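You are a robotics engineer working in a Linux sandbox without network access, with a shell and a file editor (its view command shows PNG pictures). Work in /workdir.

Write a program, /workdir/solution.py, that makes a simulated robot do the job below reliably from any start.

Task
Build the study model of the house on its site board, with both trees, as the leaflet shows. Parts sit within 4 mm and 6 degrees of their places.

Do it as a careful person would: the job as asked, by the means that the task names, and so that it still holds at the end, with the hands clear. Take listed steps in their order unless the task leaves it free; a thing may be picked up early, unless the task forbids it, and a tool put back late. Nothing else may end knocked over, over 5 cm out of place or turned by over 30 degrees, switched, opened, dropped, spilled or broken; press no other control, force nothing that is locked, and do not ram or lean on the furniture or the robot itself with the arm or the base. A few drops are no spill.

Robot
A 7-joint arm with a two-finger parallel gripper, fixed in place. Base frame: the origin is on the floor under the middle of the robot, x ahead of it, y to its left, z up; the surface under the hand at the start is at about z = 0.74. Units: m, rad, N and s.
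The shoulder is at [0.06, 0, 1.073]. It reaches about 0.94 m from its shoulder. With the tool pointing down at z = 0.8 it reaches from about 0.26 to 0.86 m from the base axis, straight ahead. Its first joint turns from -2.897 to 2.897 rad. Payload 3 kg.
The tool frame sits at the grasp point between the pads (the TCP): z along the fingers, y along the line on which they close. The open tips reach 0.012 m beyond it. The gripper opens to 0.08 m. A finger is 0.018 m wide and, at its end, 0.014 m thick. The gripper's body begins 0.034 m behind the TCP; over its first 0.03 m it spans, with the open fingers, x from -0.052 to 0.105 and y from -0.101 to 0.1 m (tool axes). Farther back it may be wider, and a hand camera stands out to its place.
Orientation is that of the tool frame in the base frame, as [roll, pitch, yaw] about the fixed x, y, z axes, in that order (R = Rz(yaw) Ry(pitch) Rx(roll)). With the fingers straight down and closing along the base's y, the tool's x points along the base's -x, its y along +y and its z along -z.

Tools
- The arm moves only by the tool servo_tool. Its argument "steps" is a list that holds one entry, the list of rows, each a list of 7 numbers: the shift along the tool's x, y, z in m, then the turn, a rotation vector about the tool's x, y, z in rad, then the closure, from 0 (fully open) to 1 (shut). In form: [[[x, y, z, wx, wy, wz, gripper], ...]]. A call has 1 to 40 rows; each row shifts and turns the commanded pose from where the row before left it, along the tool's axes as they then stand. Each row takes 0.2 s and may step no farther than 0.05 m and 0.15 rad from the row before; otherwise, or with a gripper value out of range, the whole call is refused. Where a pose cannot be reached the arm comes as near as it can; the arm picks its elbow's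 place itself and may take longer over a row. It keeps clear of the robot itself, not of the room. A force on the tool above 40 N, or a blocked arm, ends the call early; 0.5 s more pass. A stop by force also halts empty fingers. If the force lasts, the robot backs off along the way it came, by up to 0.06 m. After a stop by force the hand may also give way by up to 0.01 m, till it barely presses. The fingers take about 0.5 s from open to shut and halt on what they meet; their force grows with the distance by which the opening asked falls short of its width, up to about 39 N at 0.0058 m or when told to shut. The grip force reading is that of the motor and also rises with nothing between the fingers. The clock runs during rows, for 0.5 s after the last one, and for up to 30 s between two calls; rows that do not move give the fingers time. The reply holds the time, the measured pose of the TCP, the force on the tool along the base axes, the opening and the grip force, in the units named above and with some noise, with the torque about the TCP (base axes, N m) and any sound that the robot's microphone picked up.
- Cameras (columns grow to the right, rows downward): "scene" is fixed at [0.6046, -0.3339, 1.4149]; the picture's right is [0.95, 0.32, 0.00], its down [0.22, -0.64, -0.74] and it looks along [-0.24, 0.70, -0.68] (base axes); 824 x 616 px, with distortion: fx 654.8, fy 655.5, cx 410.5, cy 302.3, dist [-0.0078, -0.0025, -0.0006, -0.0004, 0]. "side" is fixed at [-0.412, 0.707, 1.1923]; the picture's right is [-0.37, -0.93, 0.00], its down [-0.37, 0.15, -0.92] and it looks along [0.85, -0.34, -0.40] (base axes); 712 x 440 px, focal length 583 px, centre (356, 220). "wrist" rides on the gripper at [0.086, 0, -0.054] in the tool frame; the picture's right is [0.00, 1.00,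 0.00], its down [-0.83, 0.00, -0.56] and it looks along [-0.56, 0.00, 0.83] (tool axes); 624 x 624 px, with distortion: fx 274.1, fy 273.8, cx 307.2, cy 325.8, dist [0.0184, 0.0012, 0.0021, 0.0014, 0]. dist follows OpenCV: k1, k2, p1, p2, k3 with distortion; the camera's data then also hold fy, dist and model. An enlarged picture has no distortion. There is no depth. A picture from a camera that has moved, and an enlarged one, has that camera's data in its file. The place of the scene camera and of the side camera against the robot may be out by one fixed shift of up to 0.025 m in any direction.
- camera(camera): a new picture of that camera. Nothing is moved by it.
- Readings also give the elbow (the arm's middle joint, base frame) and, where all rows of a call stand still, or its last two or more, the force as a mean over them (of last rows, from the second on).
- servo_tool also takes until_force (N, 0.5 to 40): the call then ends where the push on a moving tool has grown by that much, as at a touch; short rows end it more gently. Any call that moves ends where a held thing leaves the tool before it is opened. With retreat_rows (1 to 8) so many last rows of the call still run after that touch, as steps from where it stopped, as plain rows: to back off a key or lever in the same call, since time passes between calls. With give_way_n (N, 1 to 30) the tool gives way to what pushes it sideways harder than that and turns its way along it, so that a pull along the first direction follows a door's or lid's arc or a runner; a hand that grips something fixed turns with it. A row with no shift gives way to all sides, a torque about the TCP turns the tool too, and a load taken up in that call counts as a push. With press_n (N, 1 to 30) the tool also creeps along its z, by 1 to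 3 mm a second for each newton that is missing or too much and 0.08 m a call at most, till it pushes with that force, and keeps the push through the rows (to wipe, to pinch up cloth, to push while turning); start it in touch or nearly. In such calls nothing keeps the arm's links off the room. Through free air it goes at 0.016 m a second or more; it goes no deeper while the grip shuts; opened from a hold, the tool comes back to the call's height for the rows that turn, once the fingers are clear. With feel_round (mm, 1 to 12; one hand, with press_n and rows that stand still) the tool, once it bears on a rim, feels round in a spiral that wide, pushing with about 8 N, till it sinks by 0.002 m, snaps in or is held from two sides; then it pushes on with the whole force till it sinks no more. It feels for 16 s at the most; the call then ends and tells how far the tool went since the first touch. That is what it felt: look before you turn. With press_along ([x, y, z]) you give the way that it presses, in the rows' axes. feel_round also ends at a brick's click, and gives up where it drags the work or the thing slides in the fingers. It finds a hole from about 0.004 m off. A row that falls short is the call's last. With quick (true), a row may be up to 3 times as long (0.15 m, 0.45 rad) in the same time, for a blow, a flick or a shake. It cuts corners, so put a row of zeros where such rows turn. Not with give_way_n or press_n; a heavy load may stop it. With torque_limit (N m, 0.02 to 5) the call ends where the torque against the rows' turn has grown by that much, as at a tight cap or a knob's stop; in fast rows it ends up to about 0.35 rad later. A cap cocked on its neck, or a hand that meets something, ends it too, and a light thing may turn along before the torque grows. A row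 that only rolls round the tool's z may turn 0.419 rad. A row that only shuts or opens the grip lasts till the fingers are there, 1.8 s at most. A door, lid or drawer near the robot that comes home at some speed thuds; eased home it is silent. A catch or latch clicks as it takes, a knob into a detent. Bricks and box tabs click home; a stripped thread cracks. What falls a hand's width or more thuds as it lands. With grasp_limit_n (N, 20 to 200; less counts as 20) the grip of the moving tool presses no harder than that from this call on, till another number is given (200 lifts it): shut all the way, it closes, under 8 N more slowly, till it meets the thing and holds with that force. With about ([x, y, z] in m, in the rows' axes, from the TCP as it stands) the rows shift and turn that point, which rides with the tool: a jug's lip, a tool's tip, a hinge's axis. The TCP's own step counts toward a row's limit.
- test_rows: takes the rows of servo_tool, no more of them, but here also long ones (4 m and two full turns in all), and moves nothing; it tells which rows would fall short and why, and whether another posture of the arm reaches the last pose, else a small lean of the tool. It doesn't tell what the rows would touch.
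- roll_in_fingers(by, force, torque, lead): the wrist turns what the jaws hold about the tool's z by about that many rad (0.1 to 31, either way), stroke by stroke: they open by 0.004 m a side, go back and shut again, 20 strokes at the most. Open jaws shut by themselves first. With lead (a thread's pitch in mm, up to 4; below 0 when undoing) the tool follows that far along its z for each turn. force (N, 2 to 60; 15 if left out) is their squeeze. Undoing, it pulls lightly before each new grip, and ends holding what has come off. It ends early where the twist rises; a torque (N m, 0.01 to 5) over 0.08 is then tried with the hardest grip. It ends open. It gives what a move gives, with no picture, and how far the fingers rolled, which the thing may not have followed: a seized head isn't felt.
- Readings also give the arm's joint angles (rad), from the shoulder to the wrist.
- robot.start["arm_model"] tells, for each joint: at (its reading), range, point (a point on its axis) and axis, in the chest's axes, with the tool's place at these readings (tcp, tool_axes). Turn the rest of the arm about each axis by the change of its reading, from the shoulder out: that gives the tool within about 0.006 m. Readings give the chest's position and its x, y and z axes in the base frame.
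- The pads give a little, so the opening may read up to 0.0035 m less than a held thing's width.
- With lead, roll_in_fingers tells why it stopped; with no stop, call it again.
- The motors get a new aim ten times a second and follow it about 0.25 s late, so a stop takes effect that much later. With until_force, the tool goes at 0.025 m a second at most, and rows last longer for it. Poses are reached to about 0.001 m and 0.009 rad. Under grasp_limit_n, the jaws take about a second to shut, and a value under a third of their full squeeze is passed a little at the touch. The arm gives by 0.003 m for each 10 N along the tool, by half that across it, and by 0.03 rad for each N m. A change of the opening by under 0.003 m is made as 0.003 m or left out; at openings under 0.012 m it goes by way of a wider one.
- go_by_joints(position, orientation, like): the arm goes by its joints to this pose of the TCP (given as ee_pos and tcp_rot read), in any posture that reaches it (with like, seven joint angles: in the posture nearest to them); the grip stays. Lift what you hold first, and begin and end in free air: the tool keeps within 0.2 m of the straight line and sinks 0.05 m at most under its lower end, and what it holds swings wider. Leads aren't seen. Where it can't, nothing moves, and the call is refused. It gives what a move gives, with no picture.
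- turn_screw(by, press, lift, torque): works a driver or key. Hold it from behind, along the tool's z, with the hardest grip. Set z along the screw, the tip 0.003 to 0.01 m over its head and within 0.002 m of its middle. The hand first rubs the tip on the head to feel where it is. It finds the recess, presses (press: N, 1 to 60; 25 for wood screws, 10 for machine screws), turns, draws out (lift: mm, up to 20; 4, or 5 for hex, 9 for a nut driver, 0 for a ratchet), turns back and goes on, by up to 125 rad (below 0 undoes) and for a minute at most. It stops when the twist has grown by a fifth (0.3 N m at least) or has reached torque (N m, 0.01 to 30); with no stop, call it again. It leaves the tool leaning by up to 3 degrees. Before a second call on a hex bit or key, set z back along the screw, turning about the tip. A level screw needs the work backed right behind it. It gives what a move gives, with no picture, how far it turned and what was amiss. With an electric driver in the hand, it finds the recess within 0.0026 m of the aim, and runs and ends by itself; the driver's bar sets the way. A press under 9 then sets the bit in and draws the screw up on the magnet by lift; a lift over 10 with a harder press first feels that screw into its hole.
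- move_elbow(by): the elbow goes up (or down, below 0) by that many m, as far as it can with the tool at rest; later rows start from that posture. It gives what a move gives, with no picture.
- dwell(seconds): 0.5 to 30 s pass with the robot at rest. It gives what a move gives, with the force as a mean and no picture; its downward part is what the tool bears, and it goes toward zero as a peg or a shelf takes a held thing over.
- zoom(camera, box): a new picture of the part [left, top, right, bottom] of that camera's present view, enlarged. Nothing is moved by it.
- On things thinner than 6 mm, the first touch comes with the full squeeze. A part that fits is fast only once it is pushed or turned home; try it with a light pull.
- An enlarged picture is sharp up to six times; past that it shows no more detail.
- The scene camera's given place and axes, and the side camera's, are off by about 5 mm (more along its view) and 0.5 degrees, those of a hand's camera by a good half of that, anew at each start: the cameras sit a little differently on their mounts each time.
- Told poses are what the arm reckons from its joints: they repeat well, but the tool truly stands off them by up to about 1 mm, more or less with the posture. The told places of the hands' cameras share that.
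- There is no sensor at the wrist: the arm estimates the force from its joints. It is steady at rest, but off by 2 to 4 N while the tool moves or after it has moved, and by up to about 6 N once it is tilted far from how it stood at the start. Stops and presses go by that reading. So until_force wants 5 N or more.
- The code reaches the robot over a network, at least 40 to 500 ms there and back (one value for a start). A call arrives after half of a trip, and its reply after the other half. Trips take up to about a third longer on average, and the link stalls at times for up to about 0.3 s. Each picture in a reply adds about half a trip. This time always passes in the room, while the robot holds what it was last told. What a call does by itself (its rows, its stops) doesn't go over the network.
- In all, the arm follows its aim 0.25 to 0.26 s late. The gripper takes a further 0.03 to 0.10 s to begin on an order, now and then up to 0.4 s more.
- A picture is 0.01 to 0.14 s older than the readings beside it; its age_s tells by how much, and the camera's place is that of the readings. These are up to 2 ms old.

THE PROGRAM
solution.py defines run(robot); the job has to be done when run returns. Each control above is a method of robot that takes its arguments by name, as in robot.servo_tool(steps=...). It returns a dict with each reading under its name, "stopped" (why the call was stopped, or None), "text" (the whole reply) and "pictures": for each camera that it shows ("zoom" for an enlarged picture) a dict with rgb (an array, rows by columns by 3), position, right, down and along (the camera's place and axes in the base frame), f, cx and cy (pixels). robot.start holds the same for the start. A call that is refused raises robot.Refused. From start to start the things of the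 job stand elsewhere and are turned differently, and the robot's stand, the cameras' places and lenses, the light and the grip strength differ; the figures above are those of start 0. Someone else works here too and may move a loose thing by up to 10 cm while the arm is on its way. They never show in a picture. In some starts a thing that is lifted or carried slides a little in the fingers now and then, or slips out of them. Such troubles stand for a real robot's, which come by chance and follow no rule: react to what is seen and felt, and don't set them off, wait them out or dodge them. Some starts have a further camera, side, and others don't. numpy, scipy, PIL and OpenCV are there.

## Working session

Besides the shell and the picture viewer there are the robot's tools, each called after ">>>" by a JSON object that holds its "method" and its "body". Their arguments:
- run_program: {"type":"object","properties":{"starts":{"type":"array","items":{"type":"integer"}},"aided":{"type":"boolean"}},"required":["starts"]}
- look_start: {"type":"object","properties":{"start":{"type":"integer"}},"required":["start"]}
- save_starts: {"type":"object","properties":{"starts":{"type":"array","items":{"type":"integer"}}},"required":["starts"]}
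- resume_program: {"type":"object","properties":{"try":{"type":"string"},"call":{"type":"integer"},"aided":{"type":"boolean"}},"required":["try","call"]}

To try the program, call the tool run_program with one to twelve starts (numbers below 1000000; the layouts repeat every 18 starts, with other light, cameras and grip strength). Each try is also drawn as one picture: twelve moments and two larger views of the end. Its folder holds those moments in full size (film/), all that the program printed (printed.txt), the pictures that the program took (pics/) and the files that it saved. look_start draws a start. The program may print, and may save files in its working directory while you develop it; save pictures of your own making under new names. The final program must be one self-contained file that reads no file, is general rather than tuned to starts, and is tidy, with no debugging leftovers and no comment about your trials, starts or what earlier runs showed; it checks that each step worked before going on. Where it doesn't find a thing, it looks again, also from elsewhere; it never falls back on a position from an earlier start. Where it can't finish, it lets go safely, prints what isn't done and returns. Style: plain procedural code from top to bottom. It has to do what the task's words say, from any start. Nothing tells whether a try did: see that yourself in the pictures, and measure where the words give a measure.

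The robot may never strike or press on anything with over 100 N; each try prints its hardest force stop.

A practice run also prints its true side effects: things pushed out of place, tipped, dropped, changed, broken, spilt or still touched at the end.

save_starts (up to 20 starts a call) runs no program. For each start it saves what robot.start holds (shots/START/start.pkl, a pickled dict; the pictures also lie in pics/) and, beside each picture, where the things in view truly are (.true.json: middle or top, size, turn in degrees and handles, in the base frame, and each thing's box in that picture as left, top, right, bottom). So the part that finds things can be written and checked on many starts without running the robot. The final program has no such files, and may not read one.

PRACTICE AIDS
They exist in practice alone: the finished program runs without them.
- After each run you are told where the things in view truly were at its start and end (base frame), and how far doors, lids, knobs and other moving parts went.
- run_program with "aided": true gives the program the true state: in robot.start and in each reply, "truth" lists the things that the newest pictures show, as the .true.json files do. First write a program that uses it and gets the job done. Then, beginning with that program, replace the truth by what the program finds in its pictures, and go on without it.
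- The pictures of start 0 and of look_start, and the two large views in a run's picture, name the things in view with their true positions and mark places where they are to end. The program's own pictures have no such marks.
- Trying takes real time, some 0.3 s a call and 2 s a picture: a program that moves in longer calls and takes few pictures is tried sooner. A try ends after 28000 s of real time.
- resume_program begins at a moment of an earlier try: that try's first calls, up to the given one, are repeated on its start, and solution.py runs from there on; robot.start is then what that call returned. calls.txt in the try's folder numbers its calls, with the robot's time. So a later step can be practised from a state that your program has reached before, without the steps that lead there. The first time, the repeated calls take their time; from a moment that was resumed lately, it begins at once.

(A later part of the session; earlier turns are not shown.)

```bash
cd /workdir && cat src/f_see.py src/g_find.py
```

```text
# ---------------------------------------------------------------- taking pictures

def told_camera(picture):
    axes = np.c_[picture["right"], picture["down"], picture["along"]]
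    return pose(Rotation.from_matrix(axes).as_matrix(), picture["position"])


def bare_view(job, name, picture):
    chain = [job["hand_link"], job["mount"]] if name == "wrist" else [job["fixed"][name]]
    return {"name": name, "chain": chain, "f": picture["f"], "centre": np.array([picture["cx"], picture["cy"]]) - 0.5,
            "size": picture["rgb"].shape[:2], "robot": robot_solids(job)}


def look(job, name, points=None):
    """A list with a new view of that camera, enlarged round the points; it is empty if they are out of sight."""
    whole = bare_view(job, name, job["robot"].start["pictures"][name])
    size = np.array(whole["size"][::-1])
    box = np.r_[0, 0, size]
    if points is not None:
        pixels = project(whole, points)[0]
        pixels = pixels[in_picture(whole, pixels)]
        if not len(pixels):
            return []
        extent = size * np.clip(((np.ptp(pixels, axis=0) + 24) / size).max(), 1 / 6, 1)
        corner = np.clip((pixels.min(0) + pixels.max(0) - extent) / 2, 0, size - extent)
        box = np.r_[corner, corner + extent]
    picture = job["robot"].zoom(camera=name, box=[int(edge) for edge in box])["pictures"]["zoom"]
    if name == "wrist":
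        told = told_camera(picture) @ inv(job["told_mount"])
        told[:3, 3] = (told[:3, 3] + job["hand"][:3, 3]) / 2
        job["hand"] = told
        job["hand_link"].update(link(told, HAND_SIGMA))
    view = bare_view(job, name, picture)
    if name != "wrist":
        view["chain"].append(link(np.eye(4), (0.3 * MM, 0.3 * MM, 0, 0.0005, 0.0005, 0.0005)))
    view["image"] = picture["rgb"].astype(np.float32) / 255
    if points is None:
        job["casts"][name] = colour_cast(view["image"])
    view["cast"] = job["casts"][name]
    job["count"] = view["number"] = job.get("count", 0) + 1  #dbg
    return [view]


def around(thing, margin):
    """The corners of the thing's bounds, grown by the margin."""
    return apply(where(thing), solid(SHAPES[thing["kind"]]["bounds"] + [[-margin], [margin]])["corners"])


# ---------------------------------------------------------------- finding things

def hues(rgb):
    return np.log(rgb + np.float32(0.03)) @ TO_HUES


def colour_cast(image):
    """The colour that the board would have in this picture, judged by the green table."""
    colours = hues(image[::4, ::4]).reshape(-1, 3)
    green = colours[(colours[:, 0] < -0.09) & (colours[:, 1] < -0.04)]
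    return np.median(green, axis=0) - COLOURS["table"][:3] if len(green) > 500 else np.array([0.13, -0.24, -0.45])


def likeness(view, rgb, colour):
    """How well colours in a view match a colour of the kit, from 0 to 1. Burnt-out channels may be any brighter."""
    model = np.array(list(COLOURS.values()), np.float32)[colour]
    wanted = model[..., :3] + np.float32(view["cast"])
    miss = np.log(rgb + np.float32(0.03)) - wanted @ inv(TO_HUES)
    burnt = rgb > 0.92
    shade = np.maximum(np.maximum(miss[..., :1], miss[..., 1:2]), miss[..., 2:])
    shade = np.where(burnt[..., :1] & burnt[..., 1:2] & burnt[..., 2:], np.maximum(shade, 0), shade)
    miss = np.where(burnt, shade, miss) @ TO_HUES / model[..., 3:]
    return 1 / (1 + (np.einsum("...i,...i", miss, miss) / 6) ** 3)


def known(job):
    return [thing for thing in job["things"] if thing["found"]]


def skin_colours(view, thing, others):
    """The colours that the view shows on the thing's visible faces, and the kit's colours there."""
    skin, T, eye = SHAPES[thing["kind"]]["skin"], where(thing), where(view)[:3, 3]
    points = apply(T, skin[:, :3])
    pixels = project(view, points)[0]
    keep = ((unit(eye - points) * (skin[:, 3:6] @ T[:3, :3].T)).sum(1) > 0.25) & in_picture(view, pixels)
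    keep[keep] = ~hidden(eye, points[keep], solids_for(view, thing, others))
    return sample(view["image"], pixels[None])[0][keep], skin[keep, 6].astype(int)


def agreement(views, thing, others):
    """How well the views bear out the thing's pose, from 0 to 1, and what share of its edges they show."""
    edges, colours = [np.zeros(2)], [np.full(1, 0.7)]
    for view in views:
        line = outline(view, thing, others)
        if len(line["local"]):
            find_edges(view, line, 1.5 * MM)
            tolerance = np.hypot(1.0, 0.5 * MM * line["scale"])[:, None]
            needed = np.maximum(0.03, line["strength"].max(1, keepdims=True) / 2.5)
            hits = (np.minimum(line["strength"] / needed, 1) ** 2 / (1 + (line["offsets"] / tolerance) ** 4)).max(1)
            burnt = sample(view["image"], line["pixels"][None])[0].min(1) > 0.92
            edges.append(hits[(line["vague"] == 0) & ~(burnt & (hits < 0.8))])
            colours.append(likeness(view, *skin_colours(view, thing, others)))
    thing["parts"] = np.array([np.concatenate(edges).mean(), np.concatenate(colours).mean()])  #dbg
    score = np.concatenate(edges).mean() * min(1.0, np.concatenate(colours).mean() / 0.7)
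    return float(score), max(map(len, edges)) / len(SHAPES[thing["kind"]]["edges"])


def silhouette(view, shape, T):
    """A mask of the pixels that a shape covers."""
    mask = np.zeros(view["size"], np.uint8)
    lumps = [solid(box)["corners"] for box in shape["boxes"]] or [shape["points"]]
    for lump in lumps:
        pixels, depth = project(view, apply(T, lump))
        if depth.min() > 1 * MM:
            cv2.fillConvexPoly(mask, cv2.convexHull(np.clip(pixels, -9999, 9999).round().astype(np.int32)), 1)
    return cv2.dilate(mask, np.ones((3, 3), np.uint8))


def open_pixels(view, others):
    """Weights that leave out the pixels which the robot and the known things account for."""
    weight = np.ones(view["size"], np.float32)
    for thing in others:
        shape = SHAPES[thing["kind"]]
        mask = silhouette(view, shape, where(thing)) > 0
        for colour in np.unique(shape["skin"][:, 6]).astype(int):
            weight[mask] *= 1 - likeness(view, view["image"][mask], colour)
    if "no_robot" not in view:
        rows, columns = np.mgrid[2:view["size"][0]:4, 2:view["size"][1]:4]
        rays = np.c_[(np.c_[columns.ravel(), rows.ravel()] - view["centre"]) / view["f"], np.ones(rows.size)]
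        robot = hidden(where(view)[:3, 3], apply(where(view), 2 * rays), view["robot"]).reshape(rows.shape)
        view["no_robot"] = cv2.resize(1 - robot.astype(np.float32), view["size"][::-1])
    return weight * view["no_robot"]


def probes(shape, step):
    """Points just inside and just outside of a shape, with their colours and their weights in a search."""
    edges = shape["edges"][shape["edges"][:, 12] > 0]
    round_skin = shape["skin"][np.abs(shape["skin"][:, 3:6]).max(1) < 0.99]
    outer = np.vstack([np.c_[edges[:, :3] + step * (edges[:, 6:9] + edges[:, 9:12]), edges[:, 13]],
                       np.c_[round_skin[:, :3] + 1.4 * step * round_skin[:, 3:6], round_skin[:, 6]]])
    outer = outer[~inside(shape, outer[:, :3], step / 2)]
    inner = np.c_[shape["skin"][:, :3] - 1.5 * MM * shape["skin"][:, 3:6], shape["skin"][:, 6]]
    shares = {colour: np.sqrt(np.mean(inner[:, 3] == colour)) for colour in np.unique(inner[:, 3])}
    rows = []
    for colour, share in shares.items():
        for points, sign in ((inner, 1), (outer, -1)):
            chosen = np.random.default_rng(0).permutation(points[points[:, 3] == colour])[:int(110 * share) + 4]
            rows += [np.r_[row, sign * share / sum(shares.values()) / len(chosen)] for row in chosen]
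    return np.array(rows)


def evidence(view, weight, colour):
    """For each pixel, how much it speaks for the colour and how much it has to say. The bare table says most."""
    own = likeness(view, view["image"], colour)
    weight = weight * np.minimum(own + likeness(view, view["image"], TABLE) + 0.25, 1)
    return cv2.blur(np.dstack([weight * own, weight]), (3, 3))


def top_grid(job, cell):
    """The corner of a grid over the table, and a mask of its cells that lie on the top."""
    corner = job["top"].min(0) - 0.1
    mask = np.zeros(((job["top"].max(0) + 0.1 - corner) / cell).astype(int), np.uint8)
    return corner, cv2.fillConvexPoly(mask, ((job["top"] - corner) / cell)[:, ::-1].astype(np.int32), 1)


def level_map(views, evidences, corner, cell, size, height):
    """How far the views agree on a colour in each cell of a level grid."""
    plane = np.array([[0, cell, corner[0]], [cell, 0, corner[1]], [0, 0, height], [0, 0, 1]])
    total = np.zeros((*size, 2), np.float32)
    for view, image in zip(views, evidences):
        lens = np.array([[view["f"], 0, view["centre"][0]], [0, view["f"], view["centre"][1]], [0, 0, 1]])
        total += cv2.warpPerspective(image, lens @ inv(where(view))[:3] @ plane, size[::-1],
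                                     flags=cv2.WARP_INVERSE_MAP | cv2.INTER_LINEAR)
    return ((total[..., 0] + 0.1) / (total[..., 1] + 0.3)) ** 2


def find_top(job, views):
    """Learns the outline of the table's top."""
    cell = 5 * MM
    corner, mask = top_grid(job, cell)
    evidences = [evidence(view, open_pixels(view, []), TABLE) for view in views]
    green = level_map(views, evidences, corner, cell, mask.shape, job["table"]) > 0.5
    green = cv2.morphologyEx(green.astype(np.uint8), cv2.MORPH_OPEN, np.ones((7, 7), np.uint8))
    if green.sum() * cell ** 2 > 0.2:
        job["top"] = cv2.convexHull(np.argwhere(green).astype(np.int32))[:, 0] * cell + corner


def search(job, kind, views, stances, count):
    """The likeliest poses of a thing, by where the views agree on its colours.

    A stance is a pose over the table and the angle by which that may be turned about the vertical.
    """
    shape, weights = SHAPES[kind], [open_pixels(view, known(job)) for view in views]
    cell = float(np.clip(np.median(np.ptp(shape["bounds"], axis=0)) / 22, 3.5 * MM, 10 * MM))
    corner, top = top_grid(job, cell)
    rows = probes(shape, 1.3 * cell)
    colours = rows[:, 3].astype(int)
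    evidences = {colour: [evidence(*pair, colour) for pair in zip(views, weights)] for colour in set(colours)}

    @functools.lru_cache(maxsize=None)
    def layer(colour, level):
        return level_map(views, evidences[colour], corner, cell, top.shape, job["table"] + level * cell)

    results = []
    for rest, sweep in stances:
        centre = apply(rest, shape["centre"])
        rest = shift(-centre[0], -centre[1]) @ rest
        points = apply(rest, rows[:, :3]) / cell
        stack = [layer(colour, round(level)).ravel() for colour, level in zip(colours, points[:, 2])]
        presence = np.max([layer(colour, round(centre[2] / cell)) for colour in evidences], axis=0)
        seeds = np.flatnonzero(cv2.dilate(presence, np.ones((7, 7), np.uint8)) * top > 0.3)
        places = np.c_[np.unravel_index(seeds, top.shape)] * cell + corner
        for yaw in spaced(0, sweep, 1.3 / norm(points[:, :2], axis=1).max()) if len(seeds) else ():
            offsets = apply(turn(z=yaw), points)[:, :2].round().astype(int) @ [top.shape[1], 1]
            score = sum(weight * one.take(seeds + offset, mode="clip")
                        for one, offset, weight in zip(stack, offsets, rows[:, 4].tolist()))
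            for _ in range(3):
                best = score.argmax()
                results.append((score[best], shift(*places[best], job["table"]) @ turn(z=yaw) @ rest))
                score[np.abs(places - places[best]).max(1) < 0.03] = -1
    chosen = []
    for score, T in sorted(results, key=lambda result: -result[0]):
        if score > 0.08 and len(chosen) < count and all(apart(kind, T, other) > 4 * cell for other in chosen):
            chosen.append(T)
            job.setdefault("scores", []).append(round(float(score), 2))  #dbg
    return chosen


def twins(kind, T):
    """The poses in which a thing looks just as it does in this one."""
    count = SHAPES[kind]["symmetry"]
    return [T @ turn(z=2 * PI * k / count) for k in range(count)]


def apart(kind, T, other):
    """How far a thing's corners lie from each other in two poses, at the most."""
    corners = solid(SHAPES[kind]["bounds"])["corners"]
    return min(norm(apply(twin, corners) - apply(other, corners), axis=1).max() for twin in twins(kind, T))


def set_pose(thing, T, sigma=ON_A_TOP, base=(), anchor=None):
    """Sets a thing's pose. It rides on the base chain, and fits move it about the anchor."""
    anchor = shift(*apply(T, SHAPES[thing["kind"]]["centre"])) if anchor is None else anchor
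    thing["link"].update(link(inv(where({"chain": base})) @ anchor, sigma))
    thing["offset"].update(link(inv(anchor) @ T))
    thing["chain"] = [*base, thing["link"], thing["offset"]]


def overlaps(thing, others):
    """Tells whether the thing would share its room with one of the others."""
    shape = SHAPES[thing["kind"]]
    core = apply(where(thing), shape["skin"][::5, :3] - 2 * MM * shape["skin"][::5, 3:6])
    return any(inside(SHAPES[other["kind"]], apply(inv(where(other)), core)).mean() > 0.05
               for other in others if other is not thing)


def best_views(views, thing, others, count):
    """The views that show the most of the thing."""
    worth = [np.sqrt(outline(view, thing, others)["scale"]).sum() for view in views]
    return [views[k] for k in np.argsort(worth)[::-1][:count] if worth[k] > 0]


def try_pose(job, thing, views, T, sigma, reach):
    """Fits the thing from a pose that is out by up to the reach (mm). Returns how well it fits, and where."""
    others = known(job)
    set_pose(thing, T, sigma)
    views = best_views(views, thing, others, 3)
    fit(views, [thing], [thing["link"]], others, [step for step in (20, 12, 7, 4, 2.5, 1.5) if step <= reach])
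    score, seen = agreement(views, thing, others)
    return (score if seen > 0.08 and not overlaps(thing, others) else 0.0), where(thing)


def best_fit(job, thing, views, guesses, sigma=ON_A_TOP):
    """Fits the thing from each guess, and leaves it in the pose that is borne out best. Tells whether that will do."""
    shape, results = SHAPES[thing["kind"]], []
    before = where(thing) if thing["chain"] else None
    for reach, T in itertools.product((4, max(7, shape["radius"] / MM / 4)), guesses):
        if not results or max(score for score, _ in results) < 0.88:
            results.append(try_pose(job, thing, views, T, sigma, reach))
    score, T = max(results, key=lambda result: result[0], default=(0, None))
    if score > 0.3 and shape["symmetry"] == 1 and T[2, 2] > 0.9:
        results.append(try_pose(job, thing, views, T @ turn(z=PI), sigma, 4))
        score, T = max(results, key=lambda result: result[0])
    if results: note(job, "fit", thing["kind"], job.pop("scores", ""), np.array([r[0] for r in results]), T[:3, 3] * 1000)  #dbg
    thing["score"] = score  #dbg
    thing["found"] = score > (0.55 if thing["kind"] in FURNISHINGS else SURE)
    if thing["found"] or before is not None:
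        set_pose(thing, T if thing["found"] else before)
    else:
        thing["chain"] = []
    return thing["found"]


def rack_places(job, kind):
    """The poses in which a known rack would hold a part of this kind, or a rack of this kind the known parts."""
    places = []
    for (rack, ending, x, y), other in itertools.product(RACK_SLOTS, known(job)):
        slot = shift(x * MM, y * MM, RACK_FLOOR)
        if other["kind"] == rack and kind.endswith(ending):
            places.append(where(other) @ slot)
        elif kind == rack and other["kind"].endswith(ending) and where(other)[2, 3] > job["table"] + 3 * MM:
            places += [twin @ inv(slot) for twin in twins(other["kind"], where(other))]
    return sorted(places, key=lambda T: -sum(apart(kind, T, other) < 0.015 for other in places))[:5]


def find(job, thing, views, sigma=ON_A_TOP):
    """Looks for a thing all over the views."""
    kind, shape = thing["kind"], SHAPES[thing["kind"]]
    if kind == "leaflet":
        facing = turn(z=to_polar(job, where(job["board"]))[0] - PI / 2 - 1.0) @ shift(z=2 * MM) @ turn(x=LEAFLET_LEAN)
        return best_fit(job, thing, views, search(job, kind, views, [(facing, 2.0)], 4))
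    if best_fit(job, thing, views, rack_places(job, kind)):
        return True
    levels = (0, RACK_FLOOR) if kind.endswith(("wall", "column")) else (0,)
    guesses = [search(job, kind, views, [(shift(z=level), 2 * PI / shape["symmetry"])], 4) for level in levels]
    return best_fit(job, thing, views, sum(guesses, []), sigma)


def look_down_from(job, bearing, distance, roll, lean=0.0):
    """Takes the hand high over the table and returns a list with the wrist camera's view from there."""
    goal = from_polar(job, bearing, np.clip(distance, 0.34, 0.66), job["table"] + 0.31, roll, 0.0, lean)
    return look(job, "wrist") if travel(job, goal) else []


def find_board(job):
    """Looks from above wherever the fixed cameras suggest a board, and then all along the table."""
    board, places = job["board"], []
    for name in job["fixed"]:
        places += [to_polar(job, T)[:2] for T in search(job, board["kind"], look(job, name), [(np.eye(4), 2 * PI)], 1)]
    start = to_polar(job, job["hand"])
    places += [(start[0] + offset, 0.5) for offset in (0.0, 0.5, -0.5)]
    for bearing, distance in places:
        views = look_down_from(job, bearing, distance - 0.08, 0.0)
        if views and find(job, board, views, (0.01, 0.01, 0.005, 0.01, 0.01, 0.15)):
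            return
    raise RuntimeError("the site board was not found")


def calibrate_wrist(job):
    """Views the board from four sides to learn how the wrist camera sits. Returns the wide views taken meanwhile."""
    board, wide, close = job["board"], [], []
    bearing, distance = to_polar(job, where(board))[:2]
    for roll, lean, back in ((0.0, 0.0, 0.06), (PI / 2, 0.3, 0.04), (-PI / 2, 0.3, 0.04), (-PI, 0.0, 0.02)):
        views = look_down_from(job, bearing + back * np.sin(roll) / distance, distance - back * np.cos(roll), roll, lean)
        wide += views
        close += look(job, "wrist", around(board, 5 * MM)) if views else []
    results = []
    for T in [shift(*where(board)[:2, 3], job["table"]) @ turn(z=yaw_of(where(board)) + half) for half in (0, PI)]:
        for one in [job["mount"]] + [view["chain"][0] for view in close]:
            one["T"] = one["prior"]
        set_pose(board, T, (0.01, 0.01, 0.3 * MM, 0, 0, 0.1))
        fit(close, [board], [job["mount"], board["link"]], [], (8, 5, 3))
        fit(close, [board], [job["mount"], board["link"]] + [view["chain"][0] for view in close], [], (2, 1.5))
        results.append((agreement(close, board, [])[0], where(board), job["mount"]["T"]))
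    _, T, job["mount"]["T"] = max(results, key=lambda result: result[0])
    job["table"] = T[2, 3]
    set_pose(board, T)
    fit(close, [board], [board["link"]] + [view["chain"][0] for view in close], [], (2, 1.5))
    note(job, "mount", to_six(inv(job["mount"]["prior"]) @ job["mount"]["T"]) * 1000, "table", job["table"] * 1000, np.array([r[0] for r in results]))  #dbg
    dump(job, "calib", close)  #dbg
    return wide


def calibrate_fixed(job):
    """Learns how the fixed cameras truly sit, by the known things. A camera is trusted once the board fits well."""
    board = job["board"]
    for name, camera in job["fixed"].items():
        views, results = look(job, name, around(board, 0.06)), []
        offsets = [np.zeros(3)] if name in job["trusted"] else [np.zeros(3), *0.013 * ring(6), *0.026 * ring(12)]
        for T in [camera["T"] @ shift(*offset) for offset in offsets]:
            camera["T"] = T
            fit(views, known(job), [camera], known(job), (3, 2, 1.5) if name in job["trusted"] else (12, 8, 5, 3, 2, 1.5))
            score, seen = agreement(views, board, known(job))
            results.append((score * (seen > 0.15), camera["T"]))
            if score > 0.93:
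                break
        score, camera["T"] = max(results, key=lambda result: result[0])
        if score > 0.85:
            job["trusted"].add(name)
        note(job, name, to_six(inv(camera["prior"]) @ camera["T"]) * 1000, np.array([r[0] for r in results]))  #dbg


def fixed_views(job, points=None, names=("scene", "side")):
    """New views of those fixed cameras whose true place is known."""
    return [view for name in names if name in job["trusted"] for view in look(job, name, points)]


def survey(job):
    """Finds the board, learns the cameras' places by it, and looks for all the other things."""
    find_board(job)
    views = calibrate_wrist(job)
    calibrate_fixed(job)
    bearing = to_polar(job, where(job["board"]))[0]
    for offset in (-0.55, 0.55):
        views += look_down_from(job, bearing + offset, 0.55, 0.0) + fixed_views(job, names=["scene"])
    dump(job, "survey", views)  #dbg
    find_top(job, views)
    for thing in 2 * job["things"]:
        if not thing["found"]:
            find(job, thing, views)
    calibrate_fixed(job)


def new_job(robot):
    start = robot.start
    hand = pose(Rotation.from_euler("xyz", start["tcp_rot"]).as_matrix(), start["ee_pos"])
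    mount = inv(hand) @ told_camera(start["pictures"]["wrist"])
    shoulder = np.add(start["chest position"], start["arm_model"]["point"][1])
    kinds = ["site board", *FURNISHINGS, *PARTS]
    things = [{"kind": kind, "link": {}, "offset": {}, "chain": [], "found": False, "step": None} for kind in kinds]
    job = {"robot": robot, "things": things, "board": things[0], "held": None, "table": TABLE_HEIGHT,
           "shoulder": shoulder, "top": shoulder[:2] + ring(16)[:, :2],
           "rolls": np.array(start["arm_model"]["range"][6]), "aim": hand, "aim_doubt": np.eye(6), "closure": 0.0,
           "told_mount": mount, "mount": link(mount, [4 * MM] * 3 + [0.008] * 3), "casts": {}, "trusted": set(),
           "fixed": {name: link(told_camera(picture), [0.02] * 3 + [0.01] * 3)
                     for name, picture in start["pictures"].items() if name != "wrist"}}
    right = unit(np.multiply(start["pictures"]["scene"]["right"], [1, 1, 0]))
    job["axes"] = np.array([right, np.cross(UP, right)])
    take_reading(job, start)
    return job
```

```bash
cd /workdir && cat src/h_hold.py; cat dev/dbg.py dev/off.py dev/ed.py build.py lg
```

```text
# ---------------------------------------------------------------- choosing a hold

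def face_holds(shape, axis, low, high, swings):
    """The holds on one pair of parallel faces: the tool's poses, and how poor each hold is."""
    steps = np.maximum(2 * MM, (np.ptp(shape["bounds"], axis=0) + 12 * MM) / 16)
    runs = [[(low + high) / 2] if k == axis else shape["middle"][k] + steps[k] * np.arange(-8, 9) for k in range(3)]
    frames = np.array([pose(np.roll(np.eye(3), 1 - axis, axis=1), place) for place in itertools.product(*runs)])
    tools = (frames[:, None] @ swings).reshape(-1, 4, 4)
    within, beyond = (np.eye(3)[axis] * ((high - low) / 2 + margin) for margin in (-0.2 * MM, 0.2 * MM))

    def in_part(places):
        return (tools @ np.array([[x * MM, 0, z * MM, 1] for x, z in places]).T).transpose(0, 2, 1)[..., :3]

    def on_faces(points):
        return (inside(shape, points + within) & inside(shape, points - within)
                & ~inside(shape, points + beyond) & ~inside(shape, points - beyond))

    tools = tools[~inside(shape, in_part(itertools.product((-34, -17, 0, 17, 34, 60), [-31]))).any(1)]
    overlap = on_faces(in_part(itertools.product((-5.5, 0, 5.5), (-4.5, -1, 3, 6.5, 10)))).mean(1)
    deep = inside(shape, in_part([(0, -14), (0, -19), (-14, -19), (14, -19)])).sum(1)
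    lever = norm(tools[:, :3, 3] - shape["centre"], axis=1) + norm(tools[:, :2, 3] - shape["centre"][:2], axis=1)
    area = max(on_faces(frames[:, :3, 3]).sum(), 1) * np.prod(np.delete(steps, axis))
    cost = 2.5 * (1 - overlap) + 0.3 * deep + lever / 0.08 - 0.7 * np.log(area / 0.01)
    return tools[overlap > 0.17], cost[overlap > 0.17]


@functools.lru_cache(maxsize=None)
def holds(kind):
    """All ways to hold a part: the tool's poses in the part's frame, the widths, and how poor each hold is."""
    shape, found = SHAPES[kind], []
    swings = np.array([turn(y=k * PI / 24) @ turn(z=flip) for k in range(48) for flip in (0, PI)])
    for height, radius in shape["balls"]:
        tools = np.concatenate([twin @ swings @ shift(z=-2 * MM) for twin in twins(kind, shift(z=height))])
        found.append((tools, np.full(len(tools), 2 * radius), np.zeros(len(tools))))
    boxes = [*shape["boxes"], shape["bounds"]] if len(shape["boxes"]) else []
    for axis, low, high in sorted({(axis, *box[:, axis].round(5)) for box in boxes for axis in range(3)}):
        if high - low < WIDEST - PLAY:
            tools, costs = face_holds(shape, axis, low, high, swings)
            found.append((tools, np.full(len(tools), high - low), costs))
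    tools, widths, costs = (np.concatenate(column) for column in zip(*found))
    return tools, widths, costs - costs.min()


def ramp(value, easy, limit):
    """A cost that grows from 0 at the easy value to 1 at the limit, and is infinite beyond."""
    share = np.maximum((value - easy) / (limit - easy), 0)
    return np.where(share > 1, np.inf, share ** 2)


def awkwardness(job, tools, widths):
    """How badly each of many tool poses suits the arm; infinite out of reach, or where the hand meets the table."""
    polar = to_polar(job, tools)
    flange = tools[:, :3, 3] - 0.212 * tools[:, :3, 2] - job["shoulder"]
    along = (flange * tools[:, :3, 2]).sum(1)
    stretch = np.hypot(along, norm(np.cross(flange, tools[:, :3, 2]), axis=1) - 0.088)
    spare_roll = np.ptp(job["rolls"]) / 2 - np.abs(polar[:, 3] - job["rolls"].mean())
    lean = np.arccos(np.clip(-tools[:, 2, 2], -1, 1))
    lowest = (tools[:, 2, 3] + (tools[:, 2, :3] @ hand_shape(0.0)["corners"].T).min(1)
              - np.abs(tools[:, 2, 1]) * (widths + PLAY) / 2)
    return (3 * lean + ramp(lean, 0.5, 1.1) + ramp(stretch, 0.66, 0.7) + ramp(stretch, 0.22, 0.14)
            + ramp(spare_roll, 0.5, 0.1) + np.where(lowest < job["table"] + 1.5 * MM, np.inf, 0))


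def crowding(points, own_points, tool, width):
    """How near the hand comes to other things when it stands round a part; infinite where it would touch."""
    hand = hand_shape(round(width + PLAY, 3))
    if gap(own_points, hand, tool, 2 * MM) < 1.5 * MM:
        return np.inf
    return 2 * float(ramp(gap(points, hand, tool, 10 * MM), 10 * MM, 1.2 * MM))


def choose_hold(job, part, targets):
    """The best hold by which the part gets to one of the target poses: its grip, width and target, or None."""
    T, own = where(part), SHAPES[part["kind"]]["points"]
    if job["held"]:
        grips, widths, costs = (inv(T) @ job["hand_link"]["T"])[None], np.array([part["width"]]), np.zeros(1)
    else:
        grips, widths, costs = holds(part["kind"])
        costs = costs + awkwardness(job, T @ grips, widths)
        grips, widths, costs = (column[np.isfinite(costs)] for column in (grips, widths, costs))
    totals = np.array([costs + awkwardness(job, target @ grips, widths) for target in targets])
    points = obstacles(job, [part])
    near = [points[norm(points[:, :2] - place[:2, 3], axis=1) < 0.3] for place in [*targets, T]]
    taken, put = {0} if job["held"] else set(), set()
    for _ in range(4000 if totals.size else 0):
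        t, g = np.unravel_index(totals.argmin(), totals.shape)
        start, end = T @ grips[g], targets[t] @ grips[g]
        if not np.isfinite(totals[t, g]):
            break
        if g not in taken:
            taken.add(g)
            totals[:, g] += crowding(near[-1], apply(T, own), start, widths[g])
        elif (t, g) not in put:
            put.add((t, g))
            totals[t, g] += crowding(near[t], apply(targets[t], own), end, widths[g])
        else:
            alike = np.einsum("nij,ij->n", grips[:, :3, :3], grips[g, :3, :3]) > 2.99
            way = [] if job["held"] else route(job, job["aim"], start) + [shift(z=0.1) @ start]
            if way and not in_reach(job, way):
                totals[:, alike] = np.inf
            elif not in_reach(job, way + route(job, way[-1] if way else job["aim"], end)):
                totals[t, alike] = np.inf
            else:
                note(job, "hold", part["kind"], len(taken), len(put), totals[t, g], "at", grips[g][:3, 3] * 1000, "w", widths[g] * 1000, "pick", to_polar(job, start)[[1, 3, 4, 5]], "put", to_polar(job, end)[[1, 3, 4, 5]])  #dbg
                return {"grip": grips[g], "width": widths[g], "target": targets[t], "cost": totals[t, g]}
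    note(job, "NO HOLD", part["kind"], totals.shape, len(taken), len(put))  #dbg
    return None


def free_spots(job, part, rests):
    """Poses on bare stretches of the table in which the part can be set aside, resting in one of the given ways."""
    cell, shape = 0.01, SHAPES[part["kind"]]
    corner, bare = top_grid(job, cell)
    cells = ((obstacles(job, [job["held"]])[:, :2] - corner) / cell).astype(int)
    bare[tuple(cells[np.all((cells >= 0) & (cells < bare.shape), axis=1)].T)] = 0
    places = np.argwhere(bare) * cell + corner
    room = cv2.distanceTransform(bare, cv2.DIST_L2, 5)[bare > 0] * cell
    worth = np.minimum(room, 0.13) - 0.3 * np.maximum(np.abs(norm(places - job["shoulder"][:2], axis=1) - 0.5) - 0.15, 0)
    points, spots = obstacles(job, [part]), []
    for _ in range(4):
        place = places[worth.argmax()]
        worth[norm(places - place, axis=1) < 0.1] = -1
        for rest, k in itertools.product(rests, range(8)):
            spots.append(shift(*place, job["table"]) @ turn(z=k * PI / 4) @ rest)
    return [T for T in spots if gap(points, solid(shape["bounds"]), T) > 0.02 and all(
        cv2.pointPolygonTest(np.float32(job["top"]), point[:2].tolist(), False) > 0
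        for point in apply(T, solid(shape["bounds"])["corners"]))]


def rests_of(kind):
    """The ways in which a part can rest on a level top, with its centre over the origin; upright comes first."""
    shape = SHAPES[kind]
    tips = [np.eye(4), turn(x=PI / 2), turn(x=PI)]
    tips += [turn(y=PI / 2)] * (shape["symmetry"] < 4) + [turn(x=-PI / 2), turn(y=-PI / 2)] * (shape["symmetry"] < 2)
    for height, radius in shape["balls"]:
        tips = [np.eye(4), turn(x=np.arccos((radius - shape["rods"][0, 2]) / height))]
    tips = [tip @ shift(*-shape["centre"]) for tip in tips]
    return [shift(z=-apply(tip, shape["points"])[:, 2].min()) @ tip for tip in tips]


import pickle, time  #dbg
np.set_printoptions(precision=2, suppress=True, linewidth=200)  #dbg
T0 = time.time()  #dbg
def note(job, *words):  #dbg
    with open("log.txt", "a") as f: print("%4.0f %5.1f #%d" % (time.time() - T0, job["reading"]["time_s"], job.get("count", 0)), *[round(float(w), 2) if isinstance(w, (float, np.floating)) else w for w in words], file=f)  #dbg
def pack(view):  #dbg
    return dict(view, image=cv2.imencode(".png", (view["image"] * 255).round().astype(np.uint8))[1])  #dbg
def dump(job, name, views, **more):  #dbg
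    with open("%03d_%s.pkl" % (job.get("count", 0), name), "wb") as f: pickle.dump(({k: v for k, v in job.items() if k != "robot"}, [pack(v) for v in views], more), f)  #dbg
import sys,glob,json,os;sys.path[:0]=['/workdir']
from mont import mont
_f=sorted(glob.glob('/workdir/src/*.py'));_f.insert(1,'/workdir/dev/dbg.py')
for _x in _f: exec(compile(open(_x).read(),_x,'exec'))
def note(job,*w): print('   ',*[round(float(x),2) if isinstance(x,(float,np.floating)) else x for x in w])
def dump(*a,**k): pass
KN={'site board':'site board','window wall':'window wall','red wall':'red wall','blue wall':'blue wall','model column':'column','model staircase':'staircase','long floor slab':'long slab','terrace slab':'terrace slab','notched wall':'notched wall','roof beam':'beam','roof slab':'roof'}
def truth(s):
    th={}
    for f in glob.glob(f'/workdir/shots/{s%18}/pics/*.true.json'):
        for t in json.load(open(f))['things']: th[(t['name'],tuple(t['centre']))]=t
    return [(KN[t['name']],shift(*t['centre'][:2],t['foot_top_z'][0])@turn(z=np.radians(t['yaw']))) for t in th.values()]
def load(f):
    job,views,more=pickle.load(open(f,'rb'))
    for v in views: v['image']=cv2.imdecode(v['image'],1).astype('f4')/255
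    return job,views,more
def draw(view,things,others=None,k=1):
    im=(view['image'][...,::-1]*255).astype('u1').copy()
    if k>1: im=cv2.resize(im,None,fx=k,fy=k,interpolation=cv2.INTER_CUBIC)
    for t in things:
        l=outline(view,t,others or things)
        for q,c in zip(l['pixels'],l['vague']): cv2.circle(im,tuple((((q+.5)*k-.5)*16).round().astype(int)),13,(255,0,0) if c else (0,0,255),-1,cv2.LINE_AA,4)
    return im
class Fake:
    Refused=ValueError
    def __init__(s,n): s.start=pickle.load(open(f'/workdir/shots/{n}/start.pkl','rb'))
    def zoom(s,camera,box): return {'pictures':{'zoom':s.start['pictures'][camera]}}
    def test_rows(s,steps): return {}
import glob
def sub(a,b,n=1):
    hits=[f for f in sorted(glob.glob('/workdir/src/*.py')) if a in open(f).read()]
    assert hits,('missing',a)
    total=sum(open(f).read().count(a) for f in hits)
    assert n is None or total==n,('count',total,a)
    for f in hits:
        s=open(f).read();open(f,'w').write(s.replace(a,b))
def redef(name,text):
    import re
    for f in sorted(glob.glob('/workdir/src/*.py')):
        s=open(f).read();m=re.search(r'^def %s\(.*?(?=^\n\n(?:def |@|# -)|\Z)'%name,s,re.S|re.M)
        if m:
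            t=text.strip('\n')
            open(f,'w').write(s[:m.start()]+t+'\n'+s[m.end():] if t else s[:m.start()-2]+s[m.end():]);return
    raise KeyError(name)
import sys,glob
final='final' in sys.argv
files=sorted(glob.glob('/workdir/src/*.py'))
if not final: files.insert(1,'/workdir/dev/dbg.py')
files+=[a for a in sys.argv[1:] if a.endswith('.py')]
s=''.join(open(f).read() for f in files)
if final: s=''.join(l for l in s.splitlines(True) if not l.rstrip().endswith('#dbg'))
open('/workdir/solution.py','w').write(s);compile(s,'solution.py','exec');print(len(s.splitlines()),'lines')
#!/bin/bash
# lg run pattern
sed -E 's/(grip|fit [a-z ]+ (\[[^]]*\])?) \[([0-9. ]{14})[^]]+\]/\1 [\3..]/' runs/$1/log.txt | tr -s ' ' | sed 's/\[ /[/g'
```

```bash
cd /workdir && cat src/i_job.py
```

```text
# ---------------------------------------------------------------- keeping track of the things

def placed(job):
    return [thing for thing in job["things"] if thing["step"] is not None]


def planned_pose(job, number):
    """Where the leaflet puts the part of a step."""
    _, x, y, z, yaw, _ = STEPS[number]
    return where(job["board"]) @ shift(x * MM, y * MM, z * MM) @ turn(z=np.radians(yaw))


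def nearest_twin(kind, T, other):
    return max(twins(kind, T), key=lambda twin: np.sum(twin[:3, :3] * other[:3, :3]))


def seat_pose(job, number):
    """Where the part of a step fits best, as the parts that take it truly stand."""
    T = planned_pose(job, number)
    points, planned, true = apply(T, SHAPES[STEPS[number][0]]["points"]), [], []
    for support in placed(job):
        if support["step"] in STEPS[number][5]:
            nominal = nearest_twin(support["kind"], planned_pose(job, support["step"]), where(support))
            local = apply(inv(nominal), points)
            local = local[inside(SHAPES[support["kind"]], local, 1.5 * MM)]
            planned += list(apply(nominal, local) @ [1, 1j, 0])
            true += list(apply(where(support), local) @ [1, 1j, 0])
    if not planned:
        return T
    before, after = np.mean(planned), np.mean(true)
    angle = np.angle(np.vdot(planned - before, true - after))
    return shift(after.real, after.imag) @ turn(z=angle) @ shift(-before.real, -before.imag) @ T


def review(job, views):
    """Checks that the loose things still are where they were, and looks for those that are gone."""
    for thing in known(job):
        if thing["step"] is None and thing is not job["held"]:
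            score, seen = agreement(best_views(views, thing, known(job), 1), thing, known(job))
            if seen > 0.2 and score < 0.45:
                note(job, "REVIEW", thing["kind"], score, seen, thing["parts"])  #dbg
                dump(job, "review", views)  #dbg
                best_fit(job, thing, views, [where(thing)]) or find(job, thing, views)


def look_for(job, thing):
    """Looks for a thing from several sides: first round its last place, then all along the table."""
    bearing = to_polar(job, where(job["board"]))[0]
    places = [to_polar(job, where(thing))[:2]] if thing["chain"] else []
    thing["chain"] = []
    for bearing, distance in places + [(bearing + offset, 0.55) for offset in (0.0, -0.6, 0.6)]:
        views = []
        for roll in (0.0, -2.0, 1.8):
            views += look_down_from(job, bearing + 0.05 * np.sin(roll) / distance, distance - 0.05 * np.cos(roll), roll)
        views += fixed_views(job, names=["scene"])
        dump(job, "lost", views, kind=thing["kind"])  #dbg
        review(job, views)
        if find(job, thing, views):
            return
        stances = [(shift(z=level) @ rest, 2 * PI) for level in (0, 18 * MM) for rest in rests_of(thing["kind"])]
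        if best_fit(job, thing, views, search(job, thing["kind"], views, stances, 6), (0.01, 0.01, 0.01, 0.2, 0.2, 0.2)):
            return
    raise RuntimeError(f"a {thing['kind']} was not found")


# ---------------------------------------------------------------- taking, carrying and putting

def raised(job, tool):
    """The tool pose straight above this one in which the hand and what it holds clear all that stands on the table."""
    lowest = min(apply(tool @ T, shape["corners"])[:, 2].min() for shape, T in moving_bodies(job))
    return shift(z=max(job["table"] + 0.1 - lowest, 0.04)) @ tool


def let_go(job):
    """Ends the record that a part is held. It stays where the hand last had it."""
    part, job["held"] = job["held"], None
    set_pose(part, where(part))


def still_held(job):
    """Tells whether the fingers still have their part. One that has slipped out counts as not found."""
    part = job["held"]
    if part and abs(job["reading"]["opening"] - part["width"]) > 4.5 * MM:
        note(job, "LOST", part["kind"], job["reading"]["opening"] * 1000, job["hand"][:3, 3])  #dbg
        let_go(job)
        part["found"] = False
    return job["held"] is not None


def measure_grip(job, views):
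    """Finds how the held part sits in the fingers, where it may have slid. Tells whether the views bear that out."""
    part, hand, results = job["held"], job["hand_link"]["T"], []
    slides = [np.eye(4)] + [shift(z=drop) @ turn(y=swing) for drop in (0.004, 0.01) for swing in (0, 0.2, -0.2, 0.45, -0.45)]
    for T in [hand @ slide @ inv(hand) @ where(part) for slide in slides]:
        for reaches in ((2, 1.2), (6, 4, 2, 1.2)):
            if not results or max(score for score, _ in results) < 0.85:
                set_pose(part, T, IN_THE_FINGERS, [job["hand_link"]], hand)
                fit(views, [part], [part["link"]], known(job), reaches)
                results.append((agreement(views, part, known(job))[0], where(part)))
    score, T = max(results, key=lambda result: result[0])
    set_pose(part, T, IN_THE_FINGERS, [job["hand_link"]], hand)
    note(job, "grip", np.array([r[0] for r in results]), part["parts"], to_six(inv(hand) @ T @ part["nominal"]) * 1000)  #dbg
    if score < 0.85: dump(job, "grip", views)  #dbg
    return score > 0.5


def pick_up(job, part, hold):
    """Takes the part by the hold and lifts it. Tells whether it is in the fingers, and known how."""
    before = where(part)
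    set_fingers(job, hold["width"] + PLAY)
    ready = before @ hold["grip"] @ shift(z=-0.035)
    if not travel(job, raised(job, ready)):
        return False
    review(job, look(job, "wrist") + fixed_views(job, names=["scene"]))
    if not part["found"] or apart(part["kind"], where(part), before) > 5 * MM or not np.isfinite(
            crowding(obstacles(job, [part]), np.zeros((0, 3)), before @ hold["grip"], hold["width"])):
        return False
    if not move(job, [ready], 0.02):
        return False
    views = look(job, "wrist", around(part, 0.01))
    dump(job, "ready", views)  #dbg
    if not best_fit(job, part, views, [before]) or apart(part["kind"], where(part), before) > 5 * MM:
        return False
    tool = nearest_twin(part["kind"], where(part), before) @ hold["grip"]
    if not move(job, [tool @ shift(z=-0.03), tool], until_force=10):
        move(job, [ready])
        return False
    set_fingers(job, 0.0)
    note(job, "closed", job["reading"]["opening"] * 1000, job["reading"]["gripper_force"], job["reading"]["contact_force"], to_six(inv(tool) @ job["hand"]) * 1000)  #dbg
    if abs(job["reading"]["opening"] - hold["width"]) > 4 * MM:
        set_fingers(job, max(job["reading"]["opening"], hold["width"]) + PLAY)
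        move(job, [ready])
        return False
    job["held"], part["width"], part["step"] = part, hold["width"], None
    part["nominal"] = hold["grip"]  #dbg
    set_pose(part, job["hand"] @ inv(hold["grip"]), IN_THE_FINGERS, [job["hand_link"]], job["hand"])
    move(job, [shift(z=0.014) @ job["aim"]], 0.005)
    move(job, [raised(job, tool)], 0.025)
    return still_held(job) and measure_grip(job, look(job, "wrist", around(part, 0.012)))


def carry_over(job, targets):
    """Carries the held part over one of the target poses. Returns that pose, or None."""
    part = job["held"]
    for _ in range(3):
        hold = choose_hold(job, part, targets)
        arrived = hold and travel(job, raised(job, hold["target"] @ hold["grip"]))
        if not (still_held(job) and arrived and measure_grip(job, look(job, "wrist", around(part, 0.012)))):
            return None
        if apart(part["kind"], where(part), job["hand_link"]["T"] @ inv(hold["grip"])) < 2 * MM:
            return hold["target"]
    return None


def gauge(job, number):
    """Measures the held part against its seat. Returns the seat as the arm reckons it, or None."""
    part, board = job["held"], job["board"]
    seat = seat_pose(job, number)
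    corners = solid(SHAPES[part["kind"]]["bounds"])["corners"]
    points = np.vstack([around(part, 0.01), apply(seat, corners), seat[:3, 3] + 0.07 * ring(8)])
    views = look(job, "wrist", points)
    if not measure_grip(job, views):
        return None
    others = fixed_views(job, np.vstack([points, points * [1, 1, 0] + job["table"] * UP]))
    set_pose(board, where(board))
    free = [part["link"], board["link"], job["hand_link"]] + [view["chain"][1] for view in others]
    dump(job, "gauge", views + others, number=number)  #dbg
    fit(views + others, [part, board] + placed(job), free, known(job), (2.5, 1.5, 1.0))
    seat = nearest_twin(part["kind"], seat_pose(job, number), where(part))
    note(job, "gauge", to_six(inv(seat) @ where(part)) * 1000, "board", to_six(inv(board["link"]["prior"]) @ board["link"]["T"])[[0, 1, 5]] * 1000, "hand", to_six(inv(job["hand"]) @ job["hand_link"]["T"]) * 1000, np.array([agreement([v], t, known(job))[0] for t in (part, board) for v in views + others]))  #dbg
    if agreement(views + others, board, known(job))[0] < 0.5:
        board["found"] = False
        return None
    return job["hand"] @ inv(job["hand_link"]["T"]) @ seat


def held_pose(job):
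    """The held part's pose as the arm reckons it."""
    return job["hand"] @ inv(job["hand_link"]["T"]) @ where(job["held"])


def tool_for(job, T):
    """The tool pose that puts the held part at a pose."""
    return T @ inv(held_pose(job)) @ job["hand"]


def misses(job, seat):
    """How far the held part's foot is from standing over the seat: along the arm's two level axes, and by its turn."""
    T = held_pose(job)
    reach = SHAPES[job["held"]["kind"]]["bounds"][1, :2].max()
    return np.r_[job["axes"] @ (T[:3, 3] - seat[:3, 3]), rotvec(T @ inv(seat))[2] * reach]


def settle(job, seat):
    """Lines the held part up over the seat.

    The arm does not follow changes under a millimetre, so each axis that is out goes away and comes back anew.
    """
    reach = SHAPES[job["held"]["kind"]]["bounds"][1, :2].max()
    for count in range(25):
        miss = misses(job, seat)
        out = np.abs(miss) > (0.12 + 0.004 * count) * MM
        if not out.any():
            break
        away = np.random.uniform(0.7, 1.3, 3) * np.sign(miss) * [3 * MM, 3 * MM, 0.025]
        foot = shift(*held_pose(job)[:3, 3])
        away, back = (shift(*step[:2] @ job["axes"]) @ foot @ turn(z=step[2]) @ inv(foot) @ job["aim"]
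                      for step in (-away * out, -0.4 * miss / [1, 1, reach] * out))
        if not (move(job, [away, away, back, back], free_air=False) and still_held(job)):
            break
    if job["held"]: note(job, "settle", count, misses(job, seat) * 1000)  #dbg


def lower(job, seat):
    """Lowers the held part in short steps until it bears on something. Tells whether that is at the seat's height."""
    start, top = job["aim"], job["hand"][2, 3]
    depth = held_pose(job)[2, 3] - seat[2, 3]
    trace = []; first = job["hand"]  #dbg
    for drop in np.linspace(0, depth + 2 * MM, 2 + int(depth / (2.4 * MM)))[1:]:
        moved = move(job, [shift(z=-drop) @ start], 1.3 * MM, free_air=False)
        trace.append("%.1f:%s F%.0f" % (drop * 1000, (job["hand"][:3, 3] - first[:3, 3]) * 1000, job["reading"]["contact_force"][2]))  #dbg
        if not (still_held(job) and moved) or job["hand"][2, 3] - (top - drop) > 1.8 * MM:
            break
    note(job, "lower", depth * 1000, "left", (depth - top + job["hand"][2, 3]) * 1000, *trace)  #dbg
    return job["held"] is not None and top - job["hand"][2, 3] > depth - 1.5 * MM


def release(job):
    """Opens the fingers where the held part rests, and draws the hand back."""
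    move(job, [shift(z=job["hand"][2, 3] - job["aim"][2, 3] - 0.5 * MM) @ job["aim"]], free_air=False)
    width = job["held"]["width"]
    let_go(job)
    set_fingers(job, width + PLAY)
    move(job, [job["aim"] @ shift(z=-0.035)], 0.01)


def confirm(job, part, number):
    """Looks whether a part sits where its step wants it, and records that."""
    board, reach = job["board"], SHAPES[part["kind"]]["bounds"][1, :2].max()
    seat = seat_pose(job, number)
    set_pose(part, seat, (0.3 * MM, 0.3 * MM, 0, 0, 0, 0.3 * MM / reach), board["chain"], seat)
    points = np.vstack([around(part, 0.01), seat[:3, 3] + 0.07 * ring(8)])
    views = look(job, "wrist", points) + fixed_views(job, points, ["scene"])
    set_pose(board, where(board))
    free = [part["link"], board["link"], job["hand_link"]] + [view["chain"][1] for view in views[1:]]
    dump(job, "confirm", views, number=number)  #dbg
    fit(views, [part, board] + placed(job), free, known(job), (2, 1.0))
    part["found"] = agreement(views, part, known(job))[0] > SURE and apart(part["kind"], where(part), seat) < 2.5 * MM
    part["step"] = number if part["found"] else None
    note(job, "confirm", number, part["found"], part["parts"], to_six(inv(planned_pose(job, number)) @ where(part))[[0, 1, 5]] * 1000)  #dbg


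def put_in(job, number):
    """Fits the held part into its seat and lets it go. If it will not go in, it stays in the fingers."""
    part = job["held"]
    seat = carry_over(job, twins(part["kind"], seat_pose(job, number)))
    if seat is None:
        return
    for offset in [np.zeros(3)] * 2 + list(0.5 * MM * ring(6)) + list(1.0 * MM * ring(8)):
        if not (move(job, [tool_for(job, shift(z=HOVER) @ seat)], 0.015) and still_held(job)):
            return
        for last in (False, False, False, True):
            seat = gauge(job, number)
            if seat is None:
                return
            seat = shift(*offset) @ seat
            if last or np.abs(misses(job, seat)).max() < 0.22 * MM:
                break
            if apart(part["kind"], held_pose(job), shift(z=HOVER) @ seat) > 1.5 * MM:
                move(job, [tool_for(job, shift(z=HOVER) @ seat)], 0.01)
            if still_held(job):
                settle(job, seat)
            if not job["held"]:
                return
        if lower(job, seat):
            release(job)
            confirm(job, part, number)
        if not job["held"]:
            return
        move(job, [shift(z=seat[2, 3] + HOVER - held_pose(job)[2, 3] + 2 * MM) @ job["aim"]], 0.005)


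def set_aside(job, targets):
    """Puts the held part down on the table in one of the poses."""
    part = job["held"]
    spot = carry_over(job, targets)
    if spot is not None and move(job, [tool_for(job, shift(z=0.03) @ spot)], 0.02) and still_held(job):
        if move(job, [tool_for(job, shift(z=3 * MM) @ spot)], until_force=10) and still_held(job) and lower(job, spot):
            release(job)
            set_pose(part, spot)


def rise(job):
    """Takes the hand straight up, clear of what stands on the table."""
    low = shift(z=job["table"] - job["aim"][2, 3]) @ job["aim"]
    if raised(job, low)[2, 3] > job["aim"][2, 3] + 2 * MM:
        move(job, [raised(job, low)], 0.025)


# ---------------------------------------------------------------- the job

def make_room(job, part):
    """Where no hold takes a part to its seat: moves a neighbour out of the way, or sets the part down another way."""
    shape = SHAPES[part["kind"]]
    loose = [thing for thing in known(job) if thing["step"] is None and thing is not part and thing["kind"] in PARTS]
    gaps = [gap(apply(where(thing), SHAPES[thing["kind"]]["points"]), solid(shape["bounds"]), where(part), 0.12)
            for thing in loose]
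    choices = [(part, rests_of(part["kind"])[:1])]
    choices += [(part, [rest]) for rest in rests_of(part["kind"])[1:] if abs(rest[2, :3] @ where(part)[2, :3]) < 0.7 > where(part)[2, 2]]
    choices += [(loose[k], rests_of(loose[k]["kind"])[:1]) for k in np.argsort(gaps) if gaps[k] < 0.11]
    for thing, rests in choices:
        spots = free_spots(job, thing, rests)
        hold = choose_hold(job, thing, spots)
        if hold:
            note(job, "ASIDE", thing["kind"])  #dbg
            if pick_up(job, thing, hold):
                set_aside(job, spots)
            return
    raise RuntimeError(f"the hand finds no hold on the {part['kind']}")


def work_on(job, number):
    """Takes the next action toward a step of the leaflet."""
    kind = STEPS[number][0]
    rise(job)
    if still_held(job):
        set_aside(job, free_spots(job, job["held"], rests_of(job["held"]["kind"])[:1]))
        return
    spare = [thing for thing in job["things"] if thing["kind"] == kind and thing["step"] is None]
    lost = [thing for thing in [job["board"]] + spare if not thing["found"]]
    if lost:
        look_for(job, lost[0])
        return
    for part in spare:
        hold = choose_hold(job, part, twins(kind, seat_pose(job, number)))
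        if hold:
            if pick_up(job, part, hold):
                put_in(job, number)
            return
    make_room(job, spare[0])


def open_steps(job):
    return sorted(set(range(len(STEPS))) - {thing["step"] for thing in placed(job)})


def run(robot):
    job = new_job(robot)
    try:
        survey(job)
        actions = [0] * len(STEPS)
        while open_steps(job):
            number = open_steps(job)[0]
            actions[number] += 1
            note(job, "=== step", number, STEPS[number][0], actions[number])  #dbg
            if actions[number] > 8:
                raise RuntimeError(f"the {STEPS[number][0]} could not be fitted")
            work_on(job, number)
    except RuntimeError as trouble:
        print(f"Stopped: {trouble}. Not done: {', '.join(STEPS[number][0] for number in open_steps(job))}.")
    rise(job)
    move(job, [shift(z=0.06) @ job["aim"]])
    print("actions", actions, "time", round(time.time() - T0), "pics", job["count"])  #dbg
```

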